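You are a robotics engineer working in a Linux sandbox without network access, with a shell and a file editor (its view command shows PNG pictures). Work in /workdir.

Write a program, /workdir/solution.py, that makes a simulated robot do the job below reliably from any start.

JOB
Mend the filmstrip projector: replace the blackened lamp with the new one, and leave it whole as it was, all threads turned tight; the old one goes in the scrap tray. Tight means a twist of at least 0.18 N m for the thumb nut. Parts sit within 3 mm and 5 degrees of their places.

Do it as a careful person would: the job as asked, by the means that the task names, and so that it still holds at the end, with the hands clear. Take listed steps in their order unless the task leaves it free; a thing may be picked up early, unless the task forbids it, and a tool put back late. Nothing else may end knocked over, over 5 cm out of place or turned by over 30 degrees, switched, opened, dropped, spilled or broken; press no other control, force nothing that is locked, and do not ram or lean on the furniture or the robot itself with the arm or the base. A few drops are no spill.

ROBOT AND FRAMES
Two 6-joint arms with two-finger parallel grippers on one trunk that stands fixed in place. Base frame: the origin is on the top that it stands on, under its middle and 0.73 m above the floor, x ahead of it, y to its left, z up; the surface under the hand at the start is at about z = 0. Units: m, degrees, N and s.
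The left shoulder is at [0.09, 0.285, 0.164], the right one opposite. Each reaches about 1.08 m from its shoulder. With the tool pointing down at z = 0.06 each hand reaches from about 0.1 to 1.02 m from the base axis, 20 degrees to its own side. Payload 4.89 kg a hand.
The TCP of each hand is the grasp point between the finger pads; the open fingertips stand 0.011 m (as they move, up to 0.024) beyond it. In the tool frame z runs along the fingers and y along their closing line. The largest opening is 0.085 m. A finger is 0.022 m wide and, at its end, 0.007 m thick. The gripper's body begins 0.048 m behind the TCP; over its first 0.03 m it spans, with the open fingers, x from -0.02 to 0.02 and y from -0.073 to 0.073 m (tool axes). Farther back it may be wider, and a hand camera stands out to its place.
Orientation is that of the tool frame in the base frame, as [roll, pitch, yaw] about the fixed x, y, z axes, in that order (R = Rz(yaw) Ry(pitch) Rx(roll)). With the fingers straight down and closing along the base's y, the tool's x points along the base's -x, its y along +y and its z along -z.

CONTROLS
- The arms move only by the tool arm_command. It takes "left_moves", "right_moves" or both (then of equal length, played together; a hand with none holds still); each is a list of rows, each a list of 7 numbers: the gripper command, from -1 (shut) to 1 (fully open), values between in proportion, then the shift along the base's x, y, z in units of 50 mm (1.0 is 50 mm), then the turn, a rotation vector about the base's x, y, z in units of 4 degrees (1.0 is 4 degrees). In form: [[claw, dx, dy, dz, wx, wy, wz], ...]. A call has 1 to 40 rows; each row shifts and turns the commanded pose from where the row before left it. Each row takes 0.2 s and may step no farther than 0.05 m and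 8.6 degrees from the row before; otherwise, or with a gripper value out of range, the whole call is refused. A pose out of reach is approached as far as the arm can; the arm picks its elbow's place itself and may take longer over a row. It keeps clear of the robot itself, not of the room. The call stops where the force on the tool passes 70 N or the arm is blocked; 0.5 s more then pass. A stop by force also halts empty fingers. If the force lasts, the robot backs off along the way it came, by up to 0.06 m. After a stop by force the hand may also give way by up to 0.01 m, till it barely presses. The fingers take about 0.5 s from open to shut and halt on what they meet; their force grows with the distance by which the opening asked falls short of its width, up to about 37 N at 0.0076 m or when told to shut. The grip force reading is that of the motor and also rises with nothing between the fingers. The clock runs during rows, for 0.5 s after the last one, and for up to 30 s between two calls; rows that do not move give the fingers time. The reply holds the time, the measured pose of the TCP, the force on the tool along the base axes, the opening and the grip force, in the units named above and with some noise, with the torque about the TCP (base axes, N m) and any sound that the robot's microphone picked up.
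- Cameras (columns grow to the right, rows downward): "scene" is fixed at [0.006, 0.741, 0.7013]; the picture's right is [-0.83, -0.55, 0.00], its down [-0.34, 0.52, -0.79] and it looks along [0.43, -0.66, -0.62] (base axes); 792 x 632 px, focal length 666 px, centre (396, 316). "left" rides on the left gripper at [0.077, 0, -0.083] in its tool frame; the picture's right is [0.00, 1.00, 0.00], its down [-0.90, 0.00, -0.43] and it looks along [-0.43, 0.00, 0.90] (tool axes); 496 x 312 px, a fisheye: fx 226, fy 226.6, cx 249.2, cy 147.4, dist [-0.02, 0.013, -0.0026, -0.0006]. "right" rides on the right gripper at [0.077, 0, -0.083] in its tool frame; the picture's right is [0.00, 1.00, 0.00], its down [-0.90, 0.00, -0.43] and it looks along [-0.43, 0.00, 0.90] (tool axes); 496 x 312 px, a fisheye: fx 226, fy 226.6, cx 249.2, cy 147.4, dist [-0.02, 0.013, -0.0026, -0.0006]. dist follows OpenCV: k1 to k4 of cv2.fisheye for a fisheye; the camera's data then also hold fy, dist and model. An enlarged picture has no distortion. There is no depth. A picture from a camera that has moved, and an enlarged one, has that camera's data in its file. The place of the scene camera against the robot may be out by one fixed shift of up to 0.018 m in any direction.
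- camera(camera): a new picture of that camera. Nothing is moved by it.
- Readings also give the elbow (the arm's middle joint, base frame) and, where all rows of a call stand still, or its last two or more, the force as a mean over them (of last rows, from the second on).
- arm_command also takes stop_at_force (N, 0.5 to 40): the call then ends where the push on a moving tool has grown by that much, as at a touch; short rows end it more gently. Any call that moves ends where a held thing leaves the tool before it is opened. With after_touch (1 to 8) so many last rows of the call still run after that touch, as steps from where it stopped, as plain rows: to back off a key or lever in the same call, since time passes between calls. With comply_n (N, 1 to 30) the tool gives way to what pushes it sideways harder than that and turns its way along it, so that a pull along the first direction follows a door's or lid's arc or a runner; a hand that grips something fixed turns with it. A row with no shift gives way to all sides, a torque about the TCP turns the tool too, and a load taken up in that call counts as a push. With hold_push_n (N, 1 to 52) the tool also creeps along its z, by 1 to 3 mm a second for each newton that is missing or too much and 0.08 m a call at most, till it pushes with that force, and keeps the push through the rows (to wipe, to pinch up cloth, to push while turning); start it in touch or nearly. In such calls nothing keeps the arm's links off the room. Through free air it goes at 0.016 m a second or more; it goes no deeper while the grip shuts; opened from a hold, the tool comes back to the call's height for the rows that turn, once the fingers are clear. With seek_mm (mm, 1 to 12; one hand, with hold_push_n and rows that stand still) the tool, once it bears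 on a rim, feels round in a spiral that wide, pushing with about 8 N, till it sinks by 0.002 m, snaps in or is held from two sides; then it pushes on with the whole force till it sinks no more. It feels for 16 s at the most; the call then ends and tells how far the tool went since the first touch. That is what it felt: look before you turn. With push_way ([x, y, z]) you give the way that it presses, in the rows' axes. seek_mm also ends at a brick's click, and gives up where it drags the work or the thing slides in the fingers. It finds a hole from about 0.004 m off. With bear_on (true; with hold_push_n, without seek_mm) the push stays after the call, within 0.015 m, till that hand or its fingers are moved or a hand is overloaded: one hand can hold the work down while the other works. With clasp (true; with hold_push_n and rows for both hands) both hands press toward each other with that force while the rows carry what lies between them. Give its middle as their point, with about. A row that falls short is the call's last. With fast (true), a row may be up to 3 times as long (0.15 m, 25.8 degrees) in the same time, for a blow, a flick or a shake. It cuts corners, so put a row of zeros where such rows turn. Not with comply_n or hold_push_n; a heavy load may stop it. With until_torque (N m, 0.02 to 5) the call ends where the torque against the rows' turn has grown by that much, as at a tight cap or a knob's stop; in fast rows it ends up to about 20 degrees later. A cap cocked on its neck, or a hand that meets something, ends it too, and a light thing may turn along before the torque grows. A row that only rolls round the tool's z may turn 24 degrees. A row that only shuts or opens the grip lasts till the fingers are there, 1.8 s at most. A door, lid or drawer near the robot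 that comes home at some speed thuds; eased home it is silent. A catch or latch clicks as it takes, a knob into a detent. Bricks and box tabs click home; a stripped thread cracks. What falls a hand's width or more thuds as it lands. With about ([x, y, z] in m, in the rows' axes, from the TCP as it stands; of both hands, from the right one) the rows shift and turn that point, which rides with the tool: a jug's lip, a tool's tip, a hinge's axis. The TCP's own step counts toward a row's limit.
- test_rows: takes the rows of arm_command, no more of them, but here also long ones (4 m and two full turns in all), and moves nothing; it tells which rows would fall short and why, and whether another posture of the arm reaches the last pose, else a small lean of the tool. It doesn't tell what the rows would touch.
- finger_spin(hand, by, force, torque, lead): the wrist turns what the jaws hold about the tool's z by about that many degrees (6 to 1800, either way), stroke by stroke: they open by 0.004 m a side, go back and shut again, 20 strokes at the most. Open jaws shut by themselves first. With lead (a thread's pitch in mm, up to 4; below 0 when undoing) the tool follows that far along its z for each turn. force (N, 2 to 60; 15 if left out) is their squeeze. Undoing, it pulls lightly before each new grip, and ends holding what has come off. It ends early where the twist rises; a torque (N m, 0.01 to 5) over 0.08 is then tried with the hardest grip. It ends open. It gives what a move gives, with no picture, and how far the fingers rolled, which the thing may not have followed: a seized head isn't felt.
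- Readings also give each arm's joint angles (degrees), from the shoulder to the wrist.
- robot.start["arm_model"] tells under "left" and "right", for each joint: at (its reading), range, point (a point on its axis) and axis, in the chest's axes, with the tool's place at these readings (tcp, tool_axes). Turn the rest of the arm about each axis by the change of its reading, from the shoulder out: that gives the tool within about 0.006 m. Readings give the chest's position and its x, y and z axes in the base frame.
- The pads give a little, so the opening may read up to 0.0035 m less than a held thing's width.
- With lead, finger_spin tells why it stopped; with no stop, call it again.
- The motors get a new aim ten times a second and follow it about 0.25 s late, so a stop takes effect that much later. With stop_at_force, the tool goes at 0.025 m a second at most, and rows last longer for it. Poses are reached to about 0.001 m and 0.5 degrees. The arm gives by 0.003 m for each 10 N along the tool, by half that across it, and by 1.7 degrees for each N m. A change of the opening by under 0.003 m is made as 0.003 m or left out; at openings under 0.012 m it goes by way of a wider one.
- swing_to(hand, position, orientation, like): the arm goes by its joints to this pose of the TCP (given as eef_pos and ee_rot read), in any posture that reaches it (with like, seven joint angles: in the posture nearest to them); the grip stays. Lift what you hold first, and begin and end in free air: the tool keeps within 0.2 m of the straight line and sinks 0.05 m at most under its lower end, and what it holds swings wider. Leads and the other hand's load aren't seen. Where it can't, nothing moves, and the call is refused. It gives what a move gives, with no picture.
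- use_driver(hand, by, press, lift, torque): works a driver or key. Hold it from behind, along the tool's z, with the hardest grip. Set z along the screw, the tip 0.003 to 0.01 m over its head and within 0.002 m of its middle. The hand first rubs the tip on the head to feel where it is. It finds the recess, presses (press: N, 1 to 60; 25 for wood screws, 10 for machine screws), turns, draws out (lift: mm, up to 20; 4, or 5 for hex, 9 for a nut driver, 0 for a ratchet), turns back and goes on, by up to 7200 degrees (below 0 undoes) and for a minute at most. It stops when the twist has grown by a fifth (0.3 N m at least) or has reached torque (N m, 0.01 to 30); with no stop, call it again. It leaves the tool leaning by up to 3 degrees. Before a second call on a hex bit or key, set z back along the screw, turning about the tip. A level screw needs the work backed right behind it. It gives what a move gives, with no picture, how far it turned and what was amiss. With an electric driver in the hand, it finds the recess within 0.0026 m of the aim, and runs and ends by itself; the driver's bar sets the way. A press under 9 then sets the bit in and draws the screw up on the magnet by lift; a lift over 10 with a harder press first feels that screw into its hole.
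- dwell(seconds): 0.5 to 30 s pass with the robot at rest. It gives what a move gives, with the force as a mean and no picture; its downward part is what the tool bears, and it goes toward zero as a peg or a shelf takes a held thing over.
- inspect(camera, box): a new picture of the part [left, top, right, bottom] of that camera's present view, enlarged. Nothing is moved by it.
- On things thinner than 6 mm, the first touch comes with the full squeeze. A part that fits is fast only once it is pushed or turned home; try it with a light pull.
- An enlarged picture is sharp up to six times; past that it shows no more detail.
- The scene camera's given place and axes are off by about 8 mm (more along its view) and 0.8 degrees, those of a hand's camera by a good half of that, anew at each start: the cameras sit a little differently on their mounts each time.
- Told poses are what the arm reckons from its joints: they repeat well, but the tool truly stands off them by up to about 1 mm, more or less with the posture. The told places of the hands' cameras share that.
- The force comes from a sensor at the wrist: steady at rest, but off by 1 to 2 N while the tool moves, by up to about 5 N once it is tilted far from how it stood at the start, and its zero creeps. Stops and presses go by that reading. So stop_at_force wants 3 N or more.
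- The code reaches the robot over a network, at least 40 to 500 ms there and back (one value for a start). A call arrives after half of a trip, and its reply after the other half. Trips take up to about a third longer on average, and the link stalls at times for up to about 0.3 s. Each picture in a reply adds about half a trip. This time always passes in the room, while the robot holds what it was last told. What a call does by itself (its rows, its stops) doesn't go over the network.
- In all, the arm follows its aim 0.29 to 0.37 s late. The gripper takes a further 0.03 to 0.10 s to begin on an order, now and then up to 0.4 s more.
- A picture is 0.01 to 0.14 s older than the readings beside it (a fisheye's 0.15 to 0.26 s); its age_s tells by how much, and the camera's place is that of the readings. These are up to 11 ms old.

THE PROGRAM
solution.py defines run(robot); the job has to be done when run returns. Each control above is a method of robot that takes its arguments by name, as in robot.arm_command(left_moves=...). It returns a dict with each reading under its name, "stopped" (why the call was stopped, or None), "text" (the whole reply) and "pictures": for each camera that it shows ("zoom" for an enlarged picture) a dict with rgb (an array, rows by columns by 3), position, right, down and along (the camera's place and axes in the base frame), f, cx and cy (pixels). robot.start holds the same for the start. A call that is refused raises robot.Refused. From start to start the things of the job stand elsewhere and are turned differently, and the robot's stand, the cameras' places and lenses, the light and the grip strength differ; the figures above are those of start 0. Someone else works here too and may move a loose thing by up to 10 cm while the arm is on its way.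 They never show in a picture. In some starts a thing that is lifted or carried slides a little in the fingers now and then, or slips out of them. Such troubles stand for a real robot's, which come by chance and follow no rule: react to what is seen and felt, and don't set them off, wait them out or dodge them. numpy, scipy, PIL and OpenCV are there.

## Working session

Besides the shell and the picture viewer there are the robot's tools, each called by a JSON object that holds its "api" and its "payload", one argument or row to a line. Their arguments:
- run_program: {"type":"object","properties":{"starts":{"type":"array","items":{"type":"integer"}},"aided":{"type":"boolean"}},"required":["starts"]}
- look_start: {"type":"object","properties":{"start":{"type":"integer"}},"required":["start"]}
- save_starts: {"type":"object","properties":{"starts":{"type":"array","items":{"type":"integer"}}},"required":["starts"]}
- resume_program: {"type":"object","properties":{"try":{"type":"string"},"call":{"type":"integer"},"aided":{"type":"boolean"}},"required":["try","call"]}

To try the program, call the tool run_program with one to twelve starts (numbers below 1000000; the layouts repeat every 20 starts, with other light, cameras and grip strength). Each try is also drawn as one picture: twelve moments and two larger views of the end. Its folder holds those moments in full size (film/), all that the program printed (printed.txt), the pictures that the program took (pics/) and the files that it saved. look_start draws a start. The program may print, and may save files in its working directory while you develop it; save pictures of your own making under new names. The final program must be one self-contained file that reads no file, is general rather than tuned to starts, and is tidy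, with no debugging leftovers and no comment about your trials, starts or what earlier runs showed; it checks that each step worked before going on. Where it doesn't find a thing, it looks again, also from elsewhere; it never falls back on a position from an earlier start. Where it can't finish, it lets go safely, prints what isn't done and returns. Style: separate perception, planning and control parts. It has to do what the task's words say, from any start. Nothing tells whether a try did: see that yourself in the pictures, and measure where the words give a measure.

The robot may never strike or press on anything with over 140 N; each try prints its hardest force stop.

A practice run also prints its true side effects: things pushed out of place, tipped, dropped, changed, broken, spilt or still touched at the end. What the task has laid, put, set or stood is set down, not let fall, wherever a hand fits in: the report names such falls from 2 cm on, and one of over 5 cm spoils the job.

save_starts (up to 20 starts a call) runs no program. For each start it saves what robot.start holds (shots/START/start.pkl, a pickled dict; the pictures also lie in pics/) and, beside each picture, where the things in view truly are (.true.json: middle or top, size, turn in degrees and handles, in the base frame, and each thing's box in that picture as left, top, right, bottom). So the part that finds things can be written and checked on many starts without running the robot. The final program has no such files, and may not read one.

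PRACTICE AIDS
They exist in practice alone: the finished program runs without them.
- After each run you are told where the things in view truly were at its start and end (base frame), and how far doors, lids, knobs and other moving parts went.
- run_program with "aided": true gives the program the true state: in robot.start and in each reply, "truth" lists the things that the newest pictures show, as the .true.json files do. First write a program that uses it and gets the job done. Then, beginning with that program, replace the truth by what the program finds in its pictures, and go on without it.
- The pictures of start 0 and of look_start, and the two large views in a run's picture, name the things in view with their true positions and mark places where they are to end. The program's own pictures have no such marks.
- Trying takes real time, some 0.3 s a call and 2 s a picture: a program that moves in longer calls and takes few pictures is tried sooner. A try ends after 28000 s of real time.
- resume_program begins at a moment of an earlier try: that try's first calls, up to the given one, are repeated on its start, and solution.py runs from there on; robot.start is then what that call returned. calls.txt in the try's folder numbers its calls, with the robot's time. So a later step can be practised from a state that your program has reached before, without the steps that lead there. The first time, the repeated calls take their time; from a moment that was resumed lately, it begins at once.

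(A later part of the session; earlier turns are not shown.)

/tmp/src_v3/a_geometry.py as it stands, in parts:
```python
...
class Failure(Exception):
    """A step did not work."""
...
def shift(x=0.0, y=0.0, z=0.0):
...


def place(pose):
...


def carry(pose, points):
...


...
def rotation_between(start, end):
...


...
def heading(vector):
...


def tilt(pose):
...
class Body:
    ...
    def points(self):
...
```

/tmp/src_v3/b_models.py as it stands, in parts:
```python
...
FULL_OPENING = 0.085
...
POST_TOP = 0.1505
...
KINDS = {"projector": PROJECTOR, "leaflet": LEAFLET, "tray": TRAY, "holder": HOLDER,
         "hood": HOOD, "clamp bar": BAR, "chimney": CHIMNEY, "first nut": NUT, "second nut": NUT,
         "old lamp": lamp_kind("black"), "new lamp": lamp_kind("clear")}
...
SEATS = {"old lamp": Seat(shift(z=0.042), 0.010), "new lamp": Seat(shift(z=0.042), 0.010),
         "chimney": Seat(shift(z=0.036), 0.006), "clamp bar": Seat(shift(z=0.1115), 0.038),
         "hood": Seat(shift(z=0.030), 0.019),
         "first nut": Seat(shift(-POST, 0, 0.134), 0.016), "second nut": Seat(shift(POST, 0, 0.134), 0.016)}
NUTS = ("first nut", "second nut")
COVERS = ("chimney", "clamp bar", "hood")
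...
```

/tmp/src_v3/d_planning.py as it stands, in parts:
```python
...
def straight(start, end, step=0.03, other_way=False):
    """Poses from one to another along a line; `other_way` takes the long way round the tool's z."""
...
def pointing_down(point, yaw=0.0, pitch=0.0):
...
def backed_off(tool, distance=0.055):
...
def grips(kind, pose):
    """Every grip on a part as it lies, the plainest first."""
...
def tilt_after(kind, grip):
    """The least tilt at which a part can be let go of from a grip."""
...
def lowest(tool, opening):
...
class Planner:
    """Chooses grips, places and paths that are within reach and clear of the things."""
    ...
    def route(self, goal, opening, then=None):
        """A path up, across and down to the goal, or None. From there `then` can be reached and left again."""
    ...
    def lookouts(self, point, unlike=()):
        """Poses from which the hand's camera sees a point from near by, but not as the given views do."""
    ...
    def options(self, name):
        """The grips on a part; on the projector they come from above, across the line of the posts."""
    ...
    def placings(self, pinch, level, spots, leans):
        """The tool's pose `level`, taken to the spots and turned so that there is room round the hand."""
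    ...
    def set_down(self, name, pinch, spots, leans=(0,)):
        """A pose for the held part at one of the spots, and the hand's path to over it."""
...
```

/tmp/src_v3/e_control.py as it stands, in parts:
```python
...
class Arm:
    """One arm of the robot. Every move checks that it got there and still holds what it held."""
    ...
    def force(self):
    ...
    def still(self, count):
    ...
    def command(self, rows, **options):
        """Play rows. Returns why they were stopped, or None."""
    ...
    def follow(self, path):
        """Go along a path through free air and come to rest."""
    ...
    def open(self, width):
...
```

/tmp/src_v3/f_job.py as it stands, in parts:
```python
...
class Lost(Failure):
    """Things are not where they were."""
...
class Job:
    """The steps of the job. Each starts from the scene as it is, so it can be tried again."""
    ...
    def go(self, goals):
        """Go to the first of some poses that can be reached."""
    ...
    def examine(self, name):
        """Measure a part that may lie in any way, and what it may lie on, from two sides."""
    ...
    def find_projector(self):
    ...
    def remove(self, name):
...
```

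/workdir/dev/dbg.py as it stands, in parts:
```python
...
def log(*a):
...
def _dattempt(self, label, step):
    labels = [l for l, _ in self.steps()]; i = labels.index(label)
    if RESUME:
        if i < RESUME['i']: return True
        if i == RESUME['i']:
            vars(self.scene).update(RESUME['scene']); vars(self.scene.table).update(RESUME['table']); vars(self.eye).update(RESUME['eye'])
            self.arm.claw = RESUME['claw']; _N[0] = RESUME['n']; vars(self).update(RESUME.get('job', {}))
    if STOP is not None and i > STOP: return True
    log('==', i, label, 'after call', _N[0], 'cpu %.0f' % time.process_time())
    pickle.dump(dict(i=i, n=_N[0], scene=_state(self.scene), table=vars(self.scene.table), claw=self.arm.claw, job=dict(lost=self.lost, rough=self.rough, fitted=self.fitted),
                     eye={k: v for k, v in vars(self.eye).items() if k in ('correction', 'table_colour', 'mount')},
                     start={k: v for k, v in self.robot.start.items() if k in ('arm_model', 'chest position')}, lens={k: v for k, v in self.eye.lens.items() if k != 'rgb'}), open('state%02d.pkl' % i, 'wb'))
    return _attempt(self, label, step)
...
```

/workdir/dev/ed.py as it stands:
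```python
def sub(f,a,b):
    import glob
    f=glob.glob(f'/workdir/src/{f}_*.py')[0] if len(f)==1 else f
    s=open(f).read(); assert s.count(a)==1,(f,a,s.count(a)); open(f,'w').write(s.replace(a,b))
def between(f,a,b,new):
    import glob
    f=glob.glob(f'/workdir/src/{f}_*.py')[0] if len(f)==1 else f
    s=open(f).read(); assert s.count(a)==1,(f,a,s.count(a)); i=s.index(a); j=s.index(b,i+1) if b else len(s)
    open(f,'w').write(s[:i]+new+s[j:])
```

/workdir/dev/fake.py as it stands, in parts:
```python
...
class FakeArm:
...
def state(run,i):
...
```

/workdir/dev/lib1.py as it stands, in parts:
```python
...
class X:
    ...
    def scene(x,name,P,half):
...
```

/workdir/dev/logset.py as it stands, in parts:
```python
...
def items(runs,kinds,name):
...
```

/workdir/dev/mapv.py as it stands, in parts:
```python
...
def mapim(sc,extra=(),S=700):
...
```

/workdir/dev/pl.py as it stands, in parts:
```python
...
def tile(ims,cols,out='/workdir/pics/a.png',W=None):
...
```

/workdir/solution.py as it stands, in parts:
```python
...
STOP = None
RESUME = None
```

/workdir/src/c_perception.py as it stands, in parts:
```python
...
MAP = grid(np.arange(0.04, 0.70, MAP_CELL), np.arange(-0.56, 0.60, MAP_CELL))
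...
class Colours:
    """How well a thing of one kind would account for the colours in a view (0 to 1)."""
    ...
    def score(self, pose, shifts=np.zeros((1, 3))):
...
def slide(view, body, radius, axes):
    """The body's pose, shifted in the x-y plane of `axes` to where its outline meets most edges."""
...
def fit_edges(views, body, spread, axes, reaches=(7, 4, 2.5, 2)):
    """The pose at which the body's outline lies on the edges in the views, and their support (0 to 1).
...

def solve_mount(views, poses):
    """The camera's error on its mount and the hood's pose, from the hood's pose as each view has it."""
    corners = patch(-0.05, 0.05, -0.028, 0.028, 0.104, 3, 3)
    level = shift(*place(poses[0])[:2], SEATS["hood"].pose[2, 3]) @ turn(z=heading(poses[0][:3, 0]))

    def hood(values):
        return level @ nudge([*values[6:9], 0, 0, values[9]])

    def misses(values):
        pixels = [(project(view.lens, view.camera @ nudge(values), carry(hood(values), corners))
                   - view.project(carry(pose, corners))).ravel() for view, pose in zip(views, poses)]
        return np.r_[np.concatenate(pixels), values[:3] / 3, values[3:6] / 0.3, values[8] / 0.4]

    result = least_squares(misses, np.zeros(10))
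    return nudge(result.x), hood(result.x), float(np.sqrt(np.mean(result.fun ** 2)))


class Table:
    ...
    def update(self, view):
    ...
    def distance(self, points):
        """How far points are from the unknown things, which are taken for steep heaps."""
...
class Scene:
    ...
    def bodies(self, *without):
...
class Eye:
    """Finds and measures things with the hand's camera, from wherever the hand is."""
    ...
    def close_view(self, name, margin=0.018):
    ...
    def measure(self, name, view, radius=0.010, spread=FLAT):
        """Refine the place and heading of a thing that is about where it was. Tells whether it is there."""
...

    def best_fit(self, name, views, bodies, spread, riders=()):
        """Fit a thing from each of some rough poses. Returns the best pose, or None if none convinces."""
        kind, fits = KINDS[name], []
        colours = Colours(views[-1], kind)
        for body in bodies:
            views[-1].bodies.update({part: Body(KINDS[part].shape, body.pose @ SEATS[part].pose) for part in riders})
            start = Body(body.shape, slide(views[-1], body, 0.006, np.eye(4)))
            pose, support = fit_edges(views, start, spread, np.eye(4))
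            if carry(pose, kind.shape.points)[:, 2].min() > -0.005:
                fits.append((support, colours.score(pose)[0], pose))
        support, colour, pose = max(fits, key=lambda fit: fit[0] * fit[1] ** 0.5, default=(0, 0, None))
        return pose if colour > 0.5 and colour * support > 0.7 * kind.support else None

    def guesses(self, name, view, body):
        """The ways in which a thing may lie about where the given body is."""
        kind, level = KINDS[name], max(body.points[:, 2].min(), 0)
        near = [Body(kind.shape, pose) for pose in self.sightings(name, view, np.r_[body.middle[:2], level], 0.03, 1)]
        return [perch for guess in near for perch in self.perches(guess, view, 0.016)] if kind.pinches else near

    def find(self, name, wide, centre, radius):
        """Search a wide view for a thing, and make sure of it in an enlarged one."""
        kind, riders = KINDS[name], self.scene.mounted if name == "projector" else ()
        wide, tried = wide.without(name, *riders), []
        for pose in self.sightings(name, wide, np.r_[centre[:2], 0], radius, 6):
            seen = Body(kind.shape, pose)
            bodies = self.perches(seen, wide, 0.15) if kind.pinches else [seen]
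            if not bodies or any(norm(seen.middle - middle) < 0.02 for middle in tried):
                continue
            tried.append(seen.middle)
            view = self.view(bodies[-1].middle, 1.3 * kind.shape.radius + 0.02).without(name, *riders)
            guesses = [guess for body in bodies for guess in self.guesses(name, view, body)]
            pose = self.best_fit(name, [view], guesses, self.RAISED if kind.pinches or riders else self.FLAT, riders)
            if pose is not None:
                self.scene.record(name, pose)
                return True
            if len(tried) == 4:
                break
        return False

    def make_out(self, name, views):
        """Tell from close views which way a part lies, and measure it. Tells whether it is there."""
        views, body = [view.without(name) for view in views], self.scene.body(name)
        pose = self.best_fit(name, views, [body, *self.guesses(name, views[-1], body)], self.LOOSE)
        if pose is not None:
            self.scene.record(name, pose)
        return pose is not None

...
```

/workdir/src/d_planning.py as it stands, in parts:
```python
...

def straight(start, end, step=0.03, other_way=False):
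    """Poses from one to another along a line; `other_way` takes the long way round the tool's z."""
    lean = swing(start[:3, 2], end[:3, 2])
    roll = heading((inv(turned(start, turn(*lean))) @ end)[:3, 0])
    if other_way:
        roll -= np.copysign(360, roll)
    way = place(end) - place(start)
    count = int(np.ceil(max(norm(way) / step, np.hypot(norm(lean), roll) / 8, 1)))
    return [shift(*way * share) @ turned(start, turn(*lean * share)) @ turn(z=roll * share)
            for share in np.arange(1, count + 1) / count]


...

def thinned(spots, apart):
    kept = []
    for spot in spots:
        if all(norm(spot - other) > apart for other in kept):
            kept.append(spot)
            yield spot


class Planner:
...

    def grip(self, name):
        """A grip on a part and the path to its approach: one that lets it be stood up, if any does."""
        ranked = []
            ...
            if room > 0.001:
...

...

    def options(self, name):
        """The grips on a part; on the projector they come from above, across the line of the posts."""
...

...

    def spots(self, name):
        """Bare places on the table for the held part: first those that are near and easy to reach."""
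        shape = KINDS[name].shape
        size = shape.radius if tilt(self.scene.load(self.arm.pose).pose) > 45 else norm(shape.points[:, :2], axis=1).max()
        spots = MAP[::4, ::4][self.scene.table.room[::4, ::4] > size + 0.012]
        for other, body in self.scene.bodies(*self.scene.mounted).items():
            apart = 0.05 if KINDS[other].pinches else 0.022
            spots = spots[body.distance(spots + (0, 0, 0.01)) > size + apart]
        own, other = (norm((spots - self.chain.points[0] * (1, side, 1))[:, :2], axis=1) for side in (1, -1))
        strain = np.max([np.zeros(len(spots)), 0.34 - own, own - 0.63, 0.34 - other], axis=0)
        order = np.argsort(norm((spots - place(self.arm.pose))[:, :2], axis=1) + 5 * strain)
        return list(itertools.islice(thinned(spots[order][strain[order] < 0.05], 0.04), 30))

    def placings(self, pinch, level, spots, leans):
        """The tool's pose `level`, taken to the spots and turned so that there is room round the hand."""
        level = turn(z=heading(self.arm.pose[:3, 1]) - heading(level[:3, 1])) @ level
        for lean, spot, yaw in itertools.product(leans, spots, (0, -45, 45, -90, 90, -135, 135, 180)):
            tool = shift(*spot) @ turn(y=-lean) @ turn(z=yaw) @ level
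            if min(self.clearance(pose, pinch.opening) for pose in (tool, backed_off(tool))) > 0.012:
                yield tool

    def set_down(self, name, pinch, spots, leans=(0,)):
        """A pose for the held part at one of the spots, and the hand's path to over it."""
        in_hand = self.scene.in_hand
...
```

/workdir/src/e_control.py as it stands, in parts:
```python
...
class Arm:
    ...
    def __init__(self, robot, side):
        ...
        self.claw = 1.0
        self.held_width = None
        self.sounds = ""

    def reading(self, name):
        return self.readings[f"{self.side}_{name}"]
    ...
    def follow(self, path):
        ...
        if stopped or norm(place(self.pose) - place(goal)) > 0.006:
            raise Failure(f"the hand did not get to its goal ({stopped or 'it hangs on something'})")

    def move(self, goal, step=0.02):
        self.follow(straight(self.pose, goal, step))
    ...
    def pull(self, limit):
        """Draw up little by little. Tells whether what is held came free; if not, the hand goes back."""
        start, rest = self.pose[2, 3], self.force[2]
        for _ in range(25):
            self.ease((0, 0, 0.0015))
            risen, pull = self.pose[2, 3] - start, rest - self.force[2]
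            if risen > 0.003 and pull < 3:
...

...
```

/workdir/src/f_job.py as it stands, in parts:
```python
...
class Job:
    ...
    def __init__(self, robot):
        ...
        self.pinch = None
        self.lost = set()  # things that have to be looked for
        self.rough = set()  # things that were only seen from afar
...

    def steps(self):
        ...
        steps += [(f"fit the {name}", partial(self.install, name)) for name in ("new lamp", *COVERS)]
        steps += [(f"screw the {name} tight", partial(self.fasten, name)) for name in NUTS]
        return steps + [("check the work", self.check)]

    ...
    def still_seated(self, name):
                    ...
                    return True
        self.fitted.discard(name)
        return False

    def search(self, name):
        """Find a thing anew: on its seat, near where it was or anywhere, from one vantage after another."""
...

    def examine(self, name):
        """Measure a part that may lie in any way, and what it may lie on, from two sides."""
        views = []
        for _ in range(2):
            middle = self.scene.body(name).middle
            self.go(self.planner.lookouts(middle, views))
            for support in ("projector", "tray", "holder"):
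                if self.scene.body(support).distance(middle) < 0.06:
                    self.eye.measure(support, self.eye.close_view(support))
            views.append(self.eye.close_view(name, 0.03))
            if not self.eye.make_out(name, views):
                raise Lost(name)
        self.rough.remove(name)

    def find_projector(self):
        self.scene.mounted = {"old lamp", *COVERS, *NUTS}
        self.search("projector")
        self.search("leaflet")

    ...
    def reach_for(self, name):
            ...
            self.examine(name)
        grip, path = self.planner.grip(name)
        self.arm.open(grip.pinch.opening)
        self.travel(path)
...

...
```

View /workdir/pics/a.png

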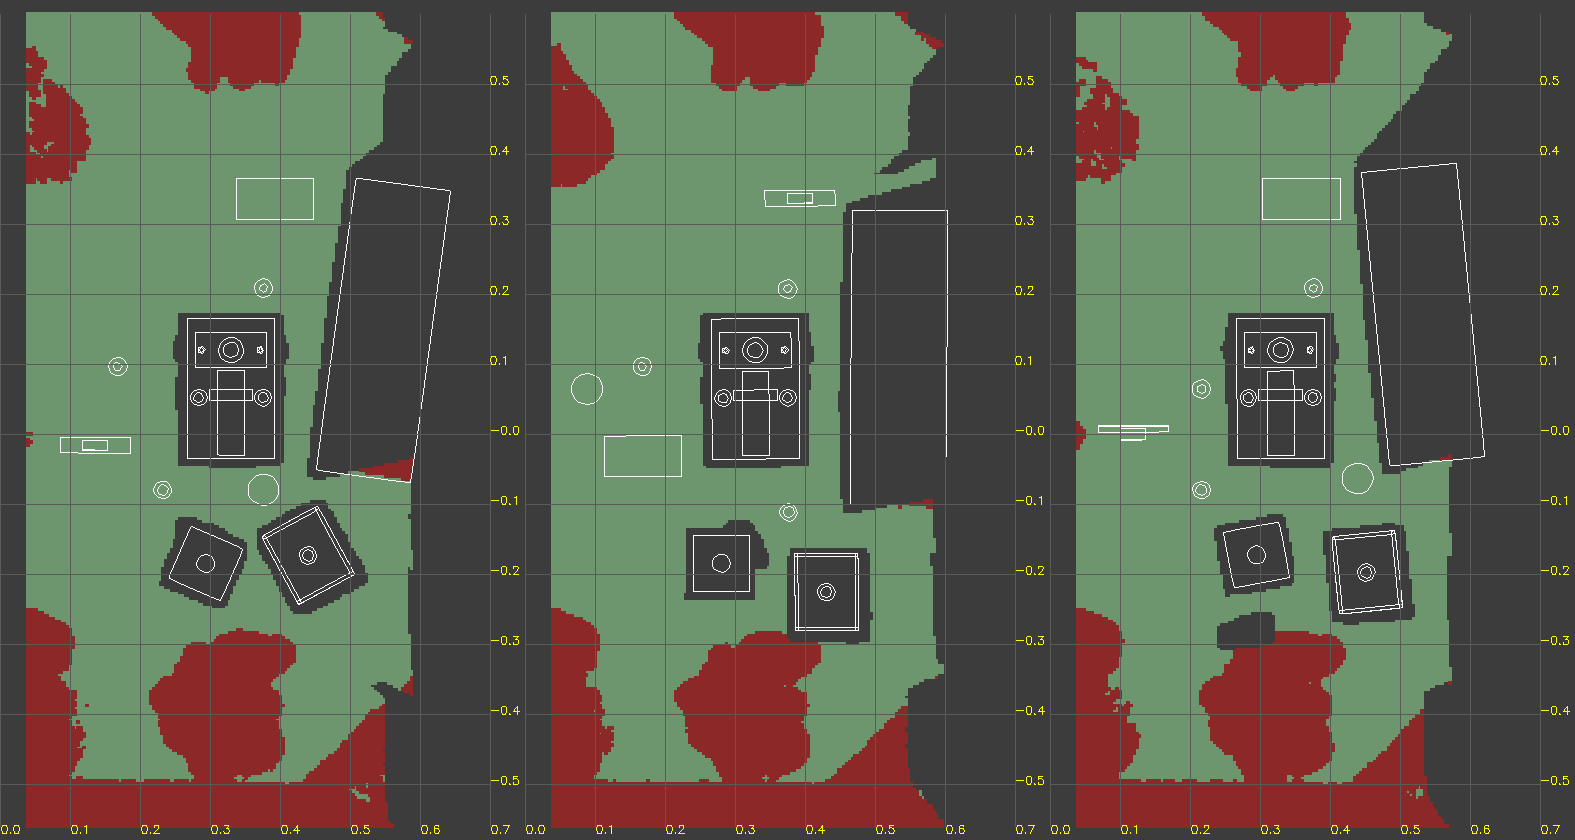

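```bash
cd /workdir && cat > /tmp/e2.py <<'EOF'
exec(open('dev/ed.py').read())
# tare
sub('e', """        self.held_width = None
        self.sounds = ""
""", """        self.held_width = None
        self.idle_force = self.force
        self.sounds = ""
""")
sub('e', """            raise Failure(f"the hand did not get to its goal ({stopped or 'it hangs on something'})")
""", """            raise Failure(f"the hand did not get to its goal ({stopped or 'it hangs on something'})")
        self.idle_force = self.force
""")
sub('e', """        start, rest = self.pose[2, 3], self.force[2]
""", """        start = self.pose[2, 3]
""")
sub('e', "self.pose[2, 3] - start, rest - self.force[2]", "self.pose[2, 3] - start, (self.idle_force - self.force)[2]")
# fits
between('c', "    def best_fit(", "    def guesses(", '''    def best_fit(self, name, views, bodies, spreads, riders=()):
        """Fit a thing from each of some rough poses. Returns the best pose, or None if none convinces.

        A fit with a later one of the spreads has to be clearly better.
        """
        kind, fits = KINDS[name], []
        colours = Colours(views[-1], kind)
        for body in bodies:
            views[-1].bodies.update({part: Body(KINDS[part].shape, body.pose @ SEATS[part].pose) for part in riders})
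            start = Body(body.shape, slide(views[-1], body, 0.006, np.eye(4)))
            for rank, spread in enumerate(spreads):
                pose, support = fit_on_table(views, start, spread)
                colour = colours.score(pose)[0]
                fits.append((0.9 ** rank * support * colour ** 0.5, support, colour, pose))
        _, support, colour, pose = max(fits, key=lambda fit: fit[0], default=(0, 0, 0, None))
        return pose if colour > 0.5 and colour * support > 0.7 * kind.support else None

''')
sub('c', "def solve_mount(", '''def fit_on_table(views, body, spread):
    """Like `fit_edges`, but the body may not sink into the table."""
    pose, support = fit_edges(views, body, spread, np.eye(4))
    fitted = Body(body.shape, pose)
    depth, way = -fitted.points[:, 2].min(), views[-1].eye - fitted.middle
    if depth < 0.002:
        return pose, support
    return fit_edges(views, Body(body.shape, shift(*way * depth / way[2]) @ pose), Eye.FLAT, np.eye(4))


def solve_mount(''')
sub('c', """            pose = self.best_fit(name, [view], guesses, self.RAISED if kind.pinches or riders else self.FLAT, riders)
""", """            pose = self.best_fit(name, [view], guesses, [self.RAISED if kind.pinches or riders else self.FLAT], riders)
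""")
sub('c', "[body, *self.guesses(name, views[-1], body)], self.LOOSE)", "[body, *self.guesses(name, views[-1], body)],\n                             [self.RAISED, self.LOOSE])")
# planning
between('d', "    def grip(self, name):", "    def options(", '''    def approach(self, grip):
        return self.route(backed_off(grip.tool), grip.pinch.opening, then=grip.tool)

    def grip(self, name, tried):
        """A grip on a part and the path to its approach.

        Grips unlike the tool poses already tried come first, and of those the ones that let it be stood up.
        """
        ranked = []
        for order, grip in enumerate(self.options(name)):
            after = tilt_after(KINDS[name], grip)
            room = self.room(name, grip) if after <= 180 and lowest(grip.tool, grip.pinch.width) > 0 else 0
            if room > 0.001:
                ranked.append((sum(alike(grip.tool, tool) for tool in tried), after, room < 0.004, order, grip))
        for *_, grip in sorted(ranked):
            path = self.approach(grip)
            if path:
                return grip, path
        raise Failure(f"no grip on the {name} is free and within reach")

    def leads_on(self, name, pose):
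        """Whether a part laid down so could be taken again in a way that brings it nearer to standing."""
        kind = KINDS[name]
        return any(tilt_after(kind, grip) < tilt(pose) - 45 and self.room(name, grip) > 0.015 and self.approach(grip)
                   for grip in grips(kind, pose))

''')
sub('d', "def thinned(", '''def alike(tool, other):
    return norm(place(tool) - place(other)) < 0.03 and norm(rotation_between(tool, other)) < 45


def lane_distance(start, ends, point):
    """How near the straight ways from one place to others pass by a point, seen from above."""
    ways, aim = (ends - start)[:, :2], (point - start)[:2]
    shares = np.clip(ways @ aim / np.maximum(np.sum(ways ** 2, 1), 1e-9), 0, 1)
    return norm(shares[:, None] * ways - aim, axis=1)


def thinned(''')
between('d', "    def spots(self, name):", "    def placings(", '''    def spots(self, name):
        """Bare places on the table for the held part, the best first.

        A good place is near, easy to reach, away from the robot's mast and from where the part lay,
        and the way there leads over no other part. The room behind the projector is kept for the covers.
        """
        shape, load = KINDS[name].shape, self.scene.load(self.arm.pose)
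        size = shape.radius if tilt(load.pose) > 45 else norm(shape.points[:, :2], axis=1).max()
        spots = MAP[::4, ::4][self.scene.table.room[::4, ::4] > size + 0.012]
        free = norm((spots - self.scene.body(name).middle)[:, :2], axis=1) > 0.04
        cost = norm((spots - load.middle)[:, :2], axis=1)
        for other, body in self.scene.bodies(*self.scene.mounted).items():
            free &= body.distance(spots + (0, 0, 0.01)) > size + (0.05 if KINDS[other].pinches else 0.022)
            if KINDS[other].pinches:
                cost += 4 * np.maximum(size + body.shape.radius + 0.02 - lane_distance(load.middle, spots, body.middle), 0)
        if name not in COVERS and self.scene.mounted & {*COVERS} and tilt(load.pose) < 45:
            cost += np.maximum(carry(inv(self.scene.poses["projector"]), spots)[:, 1] + 0.05, 0)
        own, other, mast = (norm((spots - self.chain.points[0] * scale)[:, :2], axis=1) for scale in (1, (1, -1, 1), 0))
        strain = np.max([np.zeros(len(spots)), 0.32 - own, own - 0.63, 0.38 - other, 0.21 - mast], axis=0)
        order = np.argsort(cost + 5 * strain)
        return list(itertools.islice(thinned(spots[order][(free & (strain < 0.05))[order]], 0.04), 30))

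''')
sub('d', "    def set_down(self, name, pinch, spots, leans=(0,)):", "    def set_down(self, name, pinch, spots, leans):")
# job
sub('f', """        self.lost = set()""", """        self.tried = []  # the tool poses of grips that have come to nothing
        self.lost = set()""")
sub('f', """        grip, path = self.planner.grip(name)
""", """        grip, path = self.planner.grip(name, self.tried)
        self.tried.append(grip.tool)
""")
sub('f', """        self.fitted.discard(name)

    def lift(""", """        self.fitted.discard(name)
        self.tried.clear()

    def lift(""")
between('f', "    def examine(", "    def find_projector(", '''    def examine(self, name):
        """Measure a part that may lie in any way, and what it may lie on, from two sides."""
        taken, good = [], []
        while len(good) < 2:
            if len(taken) == len(good) + 2:
                raise Lost(name)
            middle = self.scene.body(name).middle
            self.go(self.planner.lookouts(middle, taken))
            for support in ("projector", "tray", "holder"):
                if self.scene.body(support).distance(middle) < 0.06:
                    self.eye.measure(support, self.eye.close_view(support))
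            taken.append(self.eye.close_view(name, 0.03))
            if self.eye.make_out(name, [*good, taken[-1]]):
                good.append(taken[-1])
        self.rough.remove(name)

''')
EOF
python /tmp/e2.py && cat > dev/park.py <<'EOF'
"""offline: park all parts in turn, draw layout"""
exec(open('/workdir/dev/mapv.py').read().split("if __name__")[0])
ims=[]
for run in sys.argv[1:]:
    sc=state(run,5); arm=FakeArm(int(run.split('start')[1])); pl=Planner(arm,sc); t=time.time(); out=[]
    arm.follow(straight(arm.pose,pointing_down((.33,.12,.3))))
    for name in (*NUTS,*COVERS[::-1]):
        g=pl.options(name)[0]; tool=shift(z=POST_TOP+.008-sc.poses[name][2,3])@g.tool
        arm.follow(straight(arm.pose,tool)); sc.held=name; sc.in_hand=g.in_hand; sc.mounted.remove(name)
        goal,path=pl.set_down(name,g.pinch,pl.spots(name),(0,))
        sc.poses[name]=goal; sc.held=None; out.append('%s(%d,%d,%d)'%(name[:5],*(place(goal)[:2]*1000),heading(path[-1][:3,1])-90))
    print(run,*out,'%.1fs'%(time.time()-t)); ims.append(mapim(sc,S=440))
tile(ims,5)
EOF
python dev/park.py 028_start{2,3,5,7,8,14,15,16,17,18}
```

```text
028_start2 first(215,80,0) secon(215,0,0) hood(343,256,0) clamp(119,144,0) chimn(375,-79,0) 0.3s
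028_start3 first(215,64,0) secon(439,-31,44) hood(343,256,0) clamp(183,176,0) chimn(327,-95,-45) 0.4s
028_start5 first(215,64,0) secon(375,-79,-269) hood(343,256,0) clamp(183,176,0) chimn(455,-111,45) 0.3s
028_start7 first(215,64,0) secon(375,-79,-269) hood(343,256,0) clamp(183,176,0) chimn(471,-95,0) 0.3s
028_start8 first(215,64,0) secon(215,-15,0) hood(343,256,0) clamp(183,176,0) chimn(263,-95,0) 0.3s
028_start14 first(215,64,0) secon(439,-47,44) hood(343,256,0) clamp(183,176,0) chimn(375,-111,0) 0.3s
028_start15 first(215,64,0) secon(215,-15,0) hood(343,256,0) clamp(183,176,0) chimn(375,-79,0) 0.3s
028_start16 first(215,64,0) secon(439,16,-225) hood(343,256,0) clamp(199,-79,0) chimn(215,160,0) 0.4s
028_start17 first(215,64,0) secon(439,-31,44) hood(343,256,0) clamp(183,176,0) chimn(439,160,-90) 0.4s
028_start18 first(215,80,0) secon(215,0,0) hood(343,256,0) clamp(119,144,0) chimn(375,-79,0) 0.3s
```

View /workdir/pics/a.png

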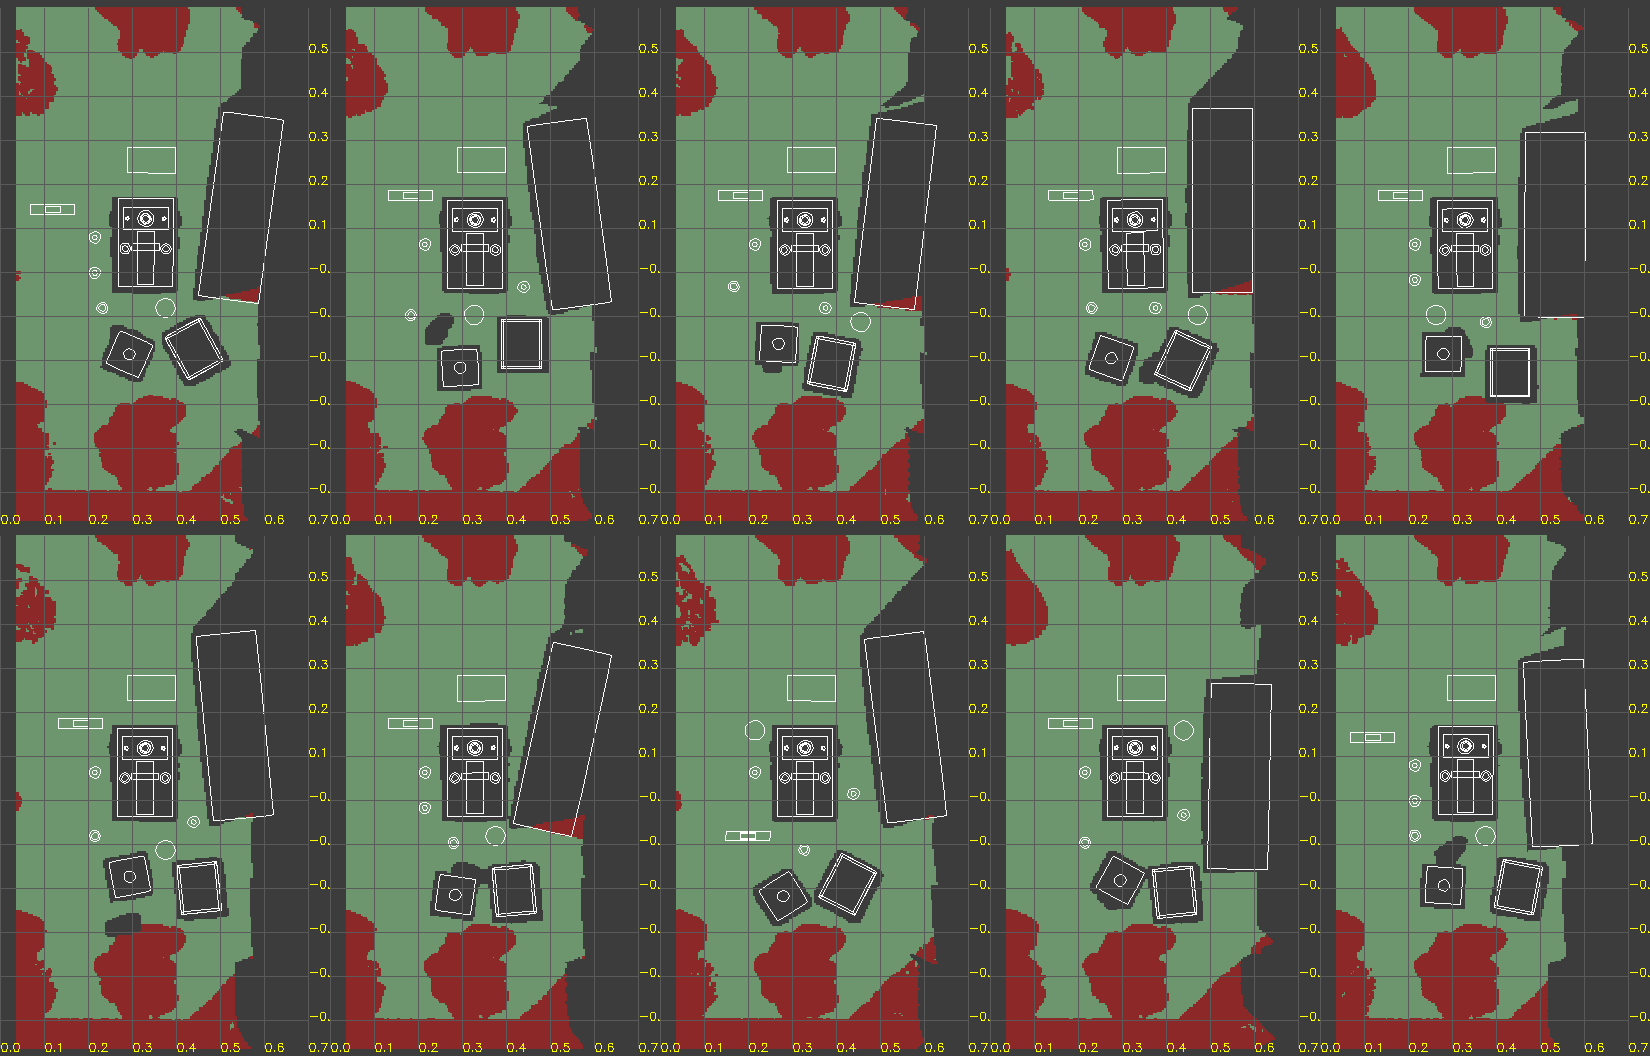

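```bash
cd /workdir && cat > /tmp/e3.py <<'EOF'
exec(open('dev/ed.py').read())
between('d', "def lane_distance(", "def thinned(", "")
between('d', "    def spots(self, name):", "    def placings(", '''    def spots(self, name):
        """Bare places for the held part, other than where it lay: first those near its place in the layout.

        They keep off the robot's mast and the other arm, and are neither too near this arm nor too far from it.
        """
        shape = KINDS[name].shape
        size = shape.radius if tilt(self.scene.load(self.arm.pose).pose) > 45 else norm(shape.points[:, :2], axis=1).max()
        spots = MAP[::2, ::2][self.scene.table.room[::2, ::2] > size + 0.012]
        spots = spots[norm((spots - self.scene.body(name).middle)[:, :2], axis=1) > 0.04]
        for other, body in self.scene.bodies(*self.scene.mounted).items():
            spots = spots[body.distance(spots + (0, 0, 0.01)) > size + (0.04 if KINDS[other].pinches else 0.022)]
        own, other, mast = (norm((spots - self.chain.points[0] * scale)[:, :2], axis=1) for scale in (1, (1, -1, 1), 0))
        strain = np.max([np.zeros(len(spots)), 0.31 - own, own - 0.63, 0.38 - other, 0.21 - mast], axis=0)
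        order = np.argsort(norm(spots - carry(self.scene.poses["projector"], LAYOUT[name]), axis=1) + 5 * strain)
        return list(itertools.islice(thinned(spots[order][strain[order] < 0.05], 0.04), 30))

''')
sub('d', """def straight(""", """# Where the parts are laid out round the projector, in its frame, so that none is carried over another.
LAYOUT = {"new lamp": (-0.105, -0.20, 0), "first nut": (-0.115, -0.13, 0), "second nut": (-0.115, -0.06, 0),
          "hood": (0.04, 0.22, 0), "clamp bar": (-0.15, 0.02, 0), "chimney": (0.02, 0.095, 0),
          "old lamp": (0.05, -0.20, 0)}


def straight(""")
sub('f', """partial(self.fasten, name)) for name in NUTS]""", """partial(self.fasten, name)) for name in NUTS[::-1]]""")
EOF
python /tmp/e3.py && python dev/park.py 028_start{2,3,5,7,8,14,15,16,17,18}
```

```text
028_start2 first(215,-7,-90) secon(215,64,0) hood(375,344,0) clamp(135,136,0) chimn(351,216,0) 0.3s
028_start3 first(215,-7,0) secon(215,64,0) hood(359,336,0) clamp(135,136,0) chimn(351,216,0) 0.3s
028_start5 first(223,0,0) secon(215,72,0) hood(367,336,0) clamp(135,144,0) chimn(351,216,0) 0.3s
028_start7 first(215,-7,-89) secon(215,64,0) hood(367,344,0) clamp(135,136,0) chimn(351,216,0) 0.3s
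028_start8 first(215,-7,0) secon(215,64,0) hood(367,336,0) clamp(135,136,0) chimn(351,216,0) 0.3s
028_start14 first(215,-7,44) secon(215,64,0) hood(359,336,0) clamp(135,136,0) chimn(351,216,0) 0.3s
028_start15 first(215,-7,0) secon(215,64,0) hood(367,344,0) clamp(135,136,0) chimn(351,216,0) 0.3s
028_start16 first(215,-7,0) secon(215,64,0) hood(367,336,0) clamp(135,136,0) chimn(351,216,0) 0.3s
028_start17 first(215,-7,0) secon(215,64,0) hood(367,344,0) clamp(135,136,0) chimn(351,216,0) 0.3s
028_start18 first(215,-7,44) secon(215,64,0) hood(367,344,0) clamp(135,136,0) chimn(351,216,0) 0.3s
```

```bash
cd /workdir && cat > /tmp/e4.py <<'EOF'
exec(open('dev/ed.py').read())
sub('d', """"hood": (0.04, 0.22, 0), "clamp bar": (-0.15, 0.02, 0), "chimney": (0.02, 0.095, 0),""", """"hood": (0.05, 0.255, 0), "clamp bar": (0.02, 0.125, 0), "chimney": (-0.115, 0.02, 0),""")
EOF
python /tmp/e4.py && python dev/park.py 028_start{2,3,5,7,8,14,15,16,17,18}
cat >> dev/dbg.py <<'EOF'
# ---- fault injection: DROPS = [(part, n-th hold of it, share of the carried distance in m)], chosen per start by PLAN
_DROP = {'count': {}, 'left': None}
_hold = Job.hold
def _dhold(self, name, grip):
    _hold(self, name, grip)
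    n = _DROP['count'][name] = _DROP['count'].get(name, 0) + 1
    _DROP['left'] = _plan(self.robot).get((name, n))
Job.hold = _dhold
def _plan(robot):
    if 'plan' not in _DROP:
        lamp = [t['centre'] for t in robot.start.get('truth', []) if t['name'] == 'new lamp']
        key = min(LAMPS, key=lambda k: norm(np.array(LAMPS[k]) - lamp[0])) if lamp and not RESUME else 'resume'
        _DROP['plan'] = PLAN.get(key, {}); log('   plan', key, _DROP['plan'])
    return _DROP['plan']
_follow = Arm.follow
def _dfollow(self, path):
    if self.held_width is not None and _DROP['left'] is not None:
        for i, (a, b) in enumerate(zip([self.pose, *path], path)):
            _DROP['left'] -= norm(place(a) - place(b))
            if _DROP['left'] <= 0:
                _DROP['left'] = None; w = self.held_width
                rows = self.rows(path[:i + 2]); rows[-1][0] = min(1, 2 * (w + 0.008) / FULL_OPENING - 1)
                self.held_width = None; log('   INJECT drop')
                self.command(rows + [[rows[-1][0], 0, 0, 0, 0, 0, 0]] * 2); self.held_width = w
                self.command(self.still(2))
                return _follow(self, path[i + 2:] or path[-1:])
    return _follow(self, path)
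Arm.follow = _dfollow
EOF
python - <<'EOF'
import json,glob
L={}
for s in range(20):
    for f in glob.glob(f'/workdir/shots/{s}/pics/*.true.json'):
        d=json.load(open(f)); d=d if isinstance(d,list) else d.get('things',d)
        for t in d:
            if t['name']=='new lamp': L[s]=t.get('centre') or t.get('middle')
print(L)
open('/workdir/dev/dbg.py','a').write('LAMPS = %r\nPLAN = {}\n'%L)
EOF
```

```text
028_start2 first(215,-7,-90) secon(215,64,0) hood(383,376,0) clamp(351,248,0) chimn(215,144,0) 0.3s
028_start3 first(215,-7,0) secon(215,64,0) hood(375,384,0) clamp(351,248,0) chimn(215,144,0) 0.3s
028_start5 first(223,0,0) secon(215,72,0) hood(375,376,0) clamp(351,248,0) chimn(215,152,0) 0.3s
028_start7 first(215,-7,-89) secon(215,64,0) hood(375,376,0) clamp(351,248,0) chimn(215,144,0) 0.3s
028_start8 first(215,-7,0) secon(215,64,0) hood(375,376,0) clamp(351,248,0) chimn(215,144,0) 0.3s
028_start14 first(215,-7,44) secon(215,64,0) hood(359,344,0) clamp(183,168,0) chimn(295,216,0) 0.3s
028_start15 first(215,-7,0) secon(215,64,0) hood(375,376,0) clamp(351,248,0) chimn(215,144,0) 0.3s
028_start16 first(215,-7,0) secon(215,64,0) hood(375,376,0) clamp(351,248,0) chimn(215,144,0) 0.3s
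028_start17 first(215,-7,0) secon(215,64,0) hood(383,376,0) clamp(351,248,0) chimn(215,144,0) 0.3s
028_start18 first(215,-7,44) secon(215,64,0) hood(383,376,0) clamp(351,248,0) chimn(215,144,0) 0.3s
{0: [0.183, -0.203, 0.013], 1: [0.325, -0.218, 0.023], 2: [0.292, -0.143, 0.023], 3: [0.25, -0.127, 0.013], 4: [0.236, -0.184, 0.015], 5: [0.252, -0.188, 0.023], 6: [0.225, -0.22, 0.015], 7: [0.369, -0.212, 0.012], 8: [0.317, -0.152, 0.022], 9: [0.321, -0.161, 0.023], 10: [0.282, -0.241, 0.012], 11: [0.329, -0.188, 0.022], 12: [0.279, -0.2, 0.023], 13: [0.286, -0.163, 0.017], 14: [0.285, -0.278, 0.013], 15: [0.318, -0.164, 0.012], 16: [0.307, -0.231, 0.023], 17: [0.27, -0.204, 0.023], 18: [0.299, -0.113, 0.013], 19: [0.294, -0.142, 0.023]}
```

```bash
cd /workdir && cat > /tmp/e5.py <<'EOF'
exec(open('dev/ed.py').read())
sub('d', '"hood": (0.05, 0.255, 0)', '"hood": (0.05, 0.27, 0)')
sub('/workdir/dev/dbg.py', """    n = _DROP['count'][name] = _DROP['count'].get(name, 0) + 1
    _DROP['left'] = _plan(self.robot).get((name, n))
""", """    _DROP['left'] = _plan(self.robot).pop(_DROP['step'], None)
""")
sub('/workdir/dev/dbg.py', "    if STOP is not None and i > STOP: return True\n", "    if STOP is not None and i > STOP: return True\n    _DROP['step'] = i\n")
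EOF
python /tmp/e5.py
cat > dev/plan1.py <<'EOF'
PLAN = {0: {4:.03, 5:.03, 13:.04}, 1: {6:.08, 12:.04, 14:.04}, 3: {8:.03, 11:.04, 15:.04}, 4: {9:.04, 10:.04, 16:.15},
        5: {8:.12, 11:.20}, 6: {10:.20, 13:.20}, 9: {7:.04, 9:.18}, 11: {5:.10, 12:.20}, 12: {7:.25}, 13: {4:.10, 14:.20},
        17: {8:.20, 15:.22}, 19: {10:.35, 11:.35}}
EOF
python dev/build.py dbg extra=dev/plan1.py
```

```text
(no output)
```

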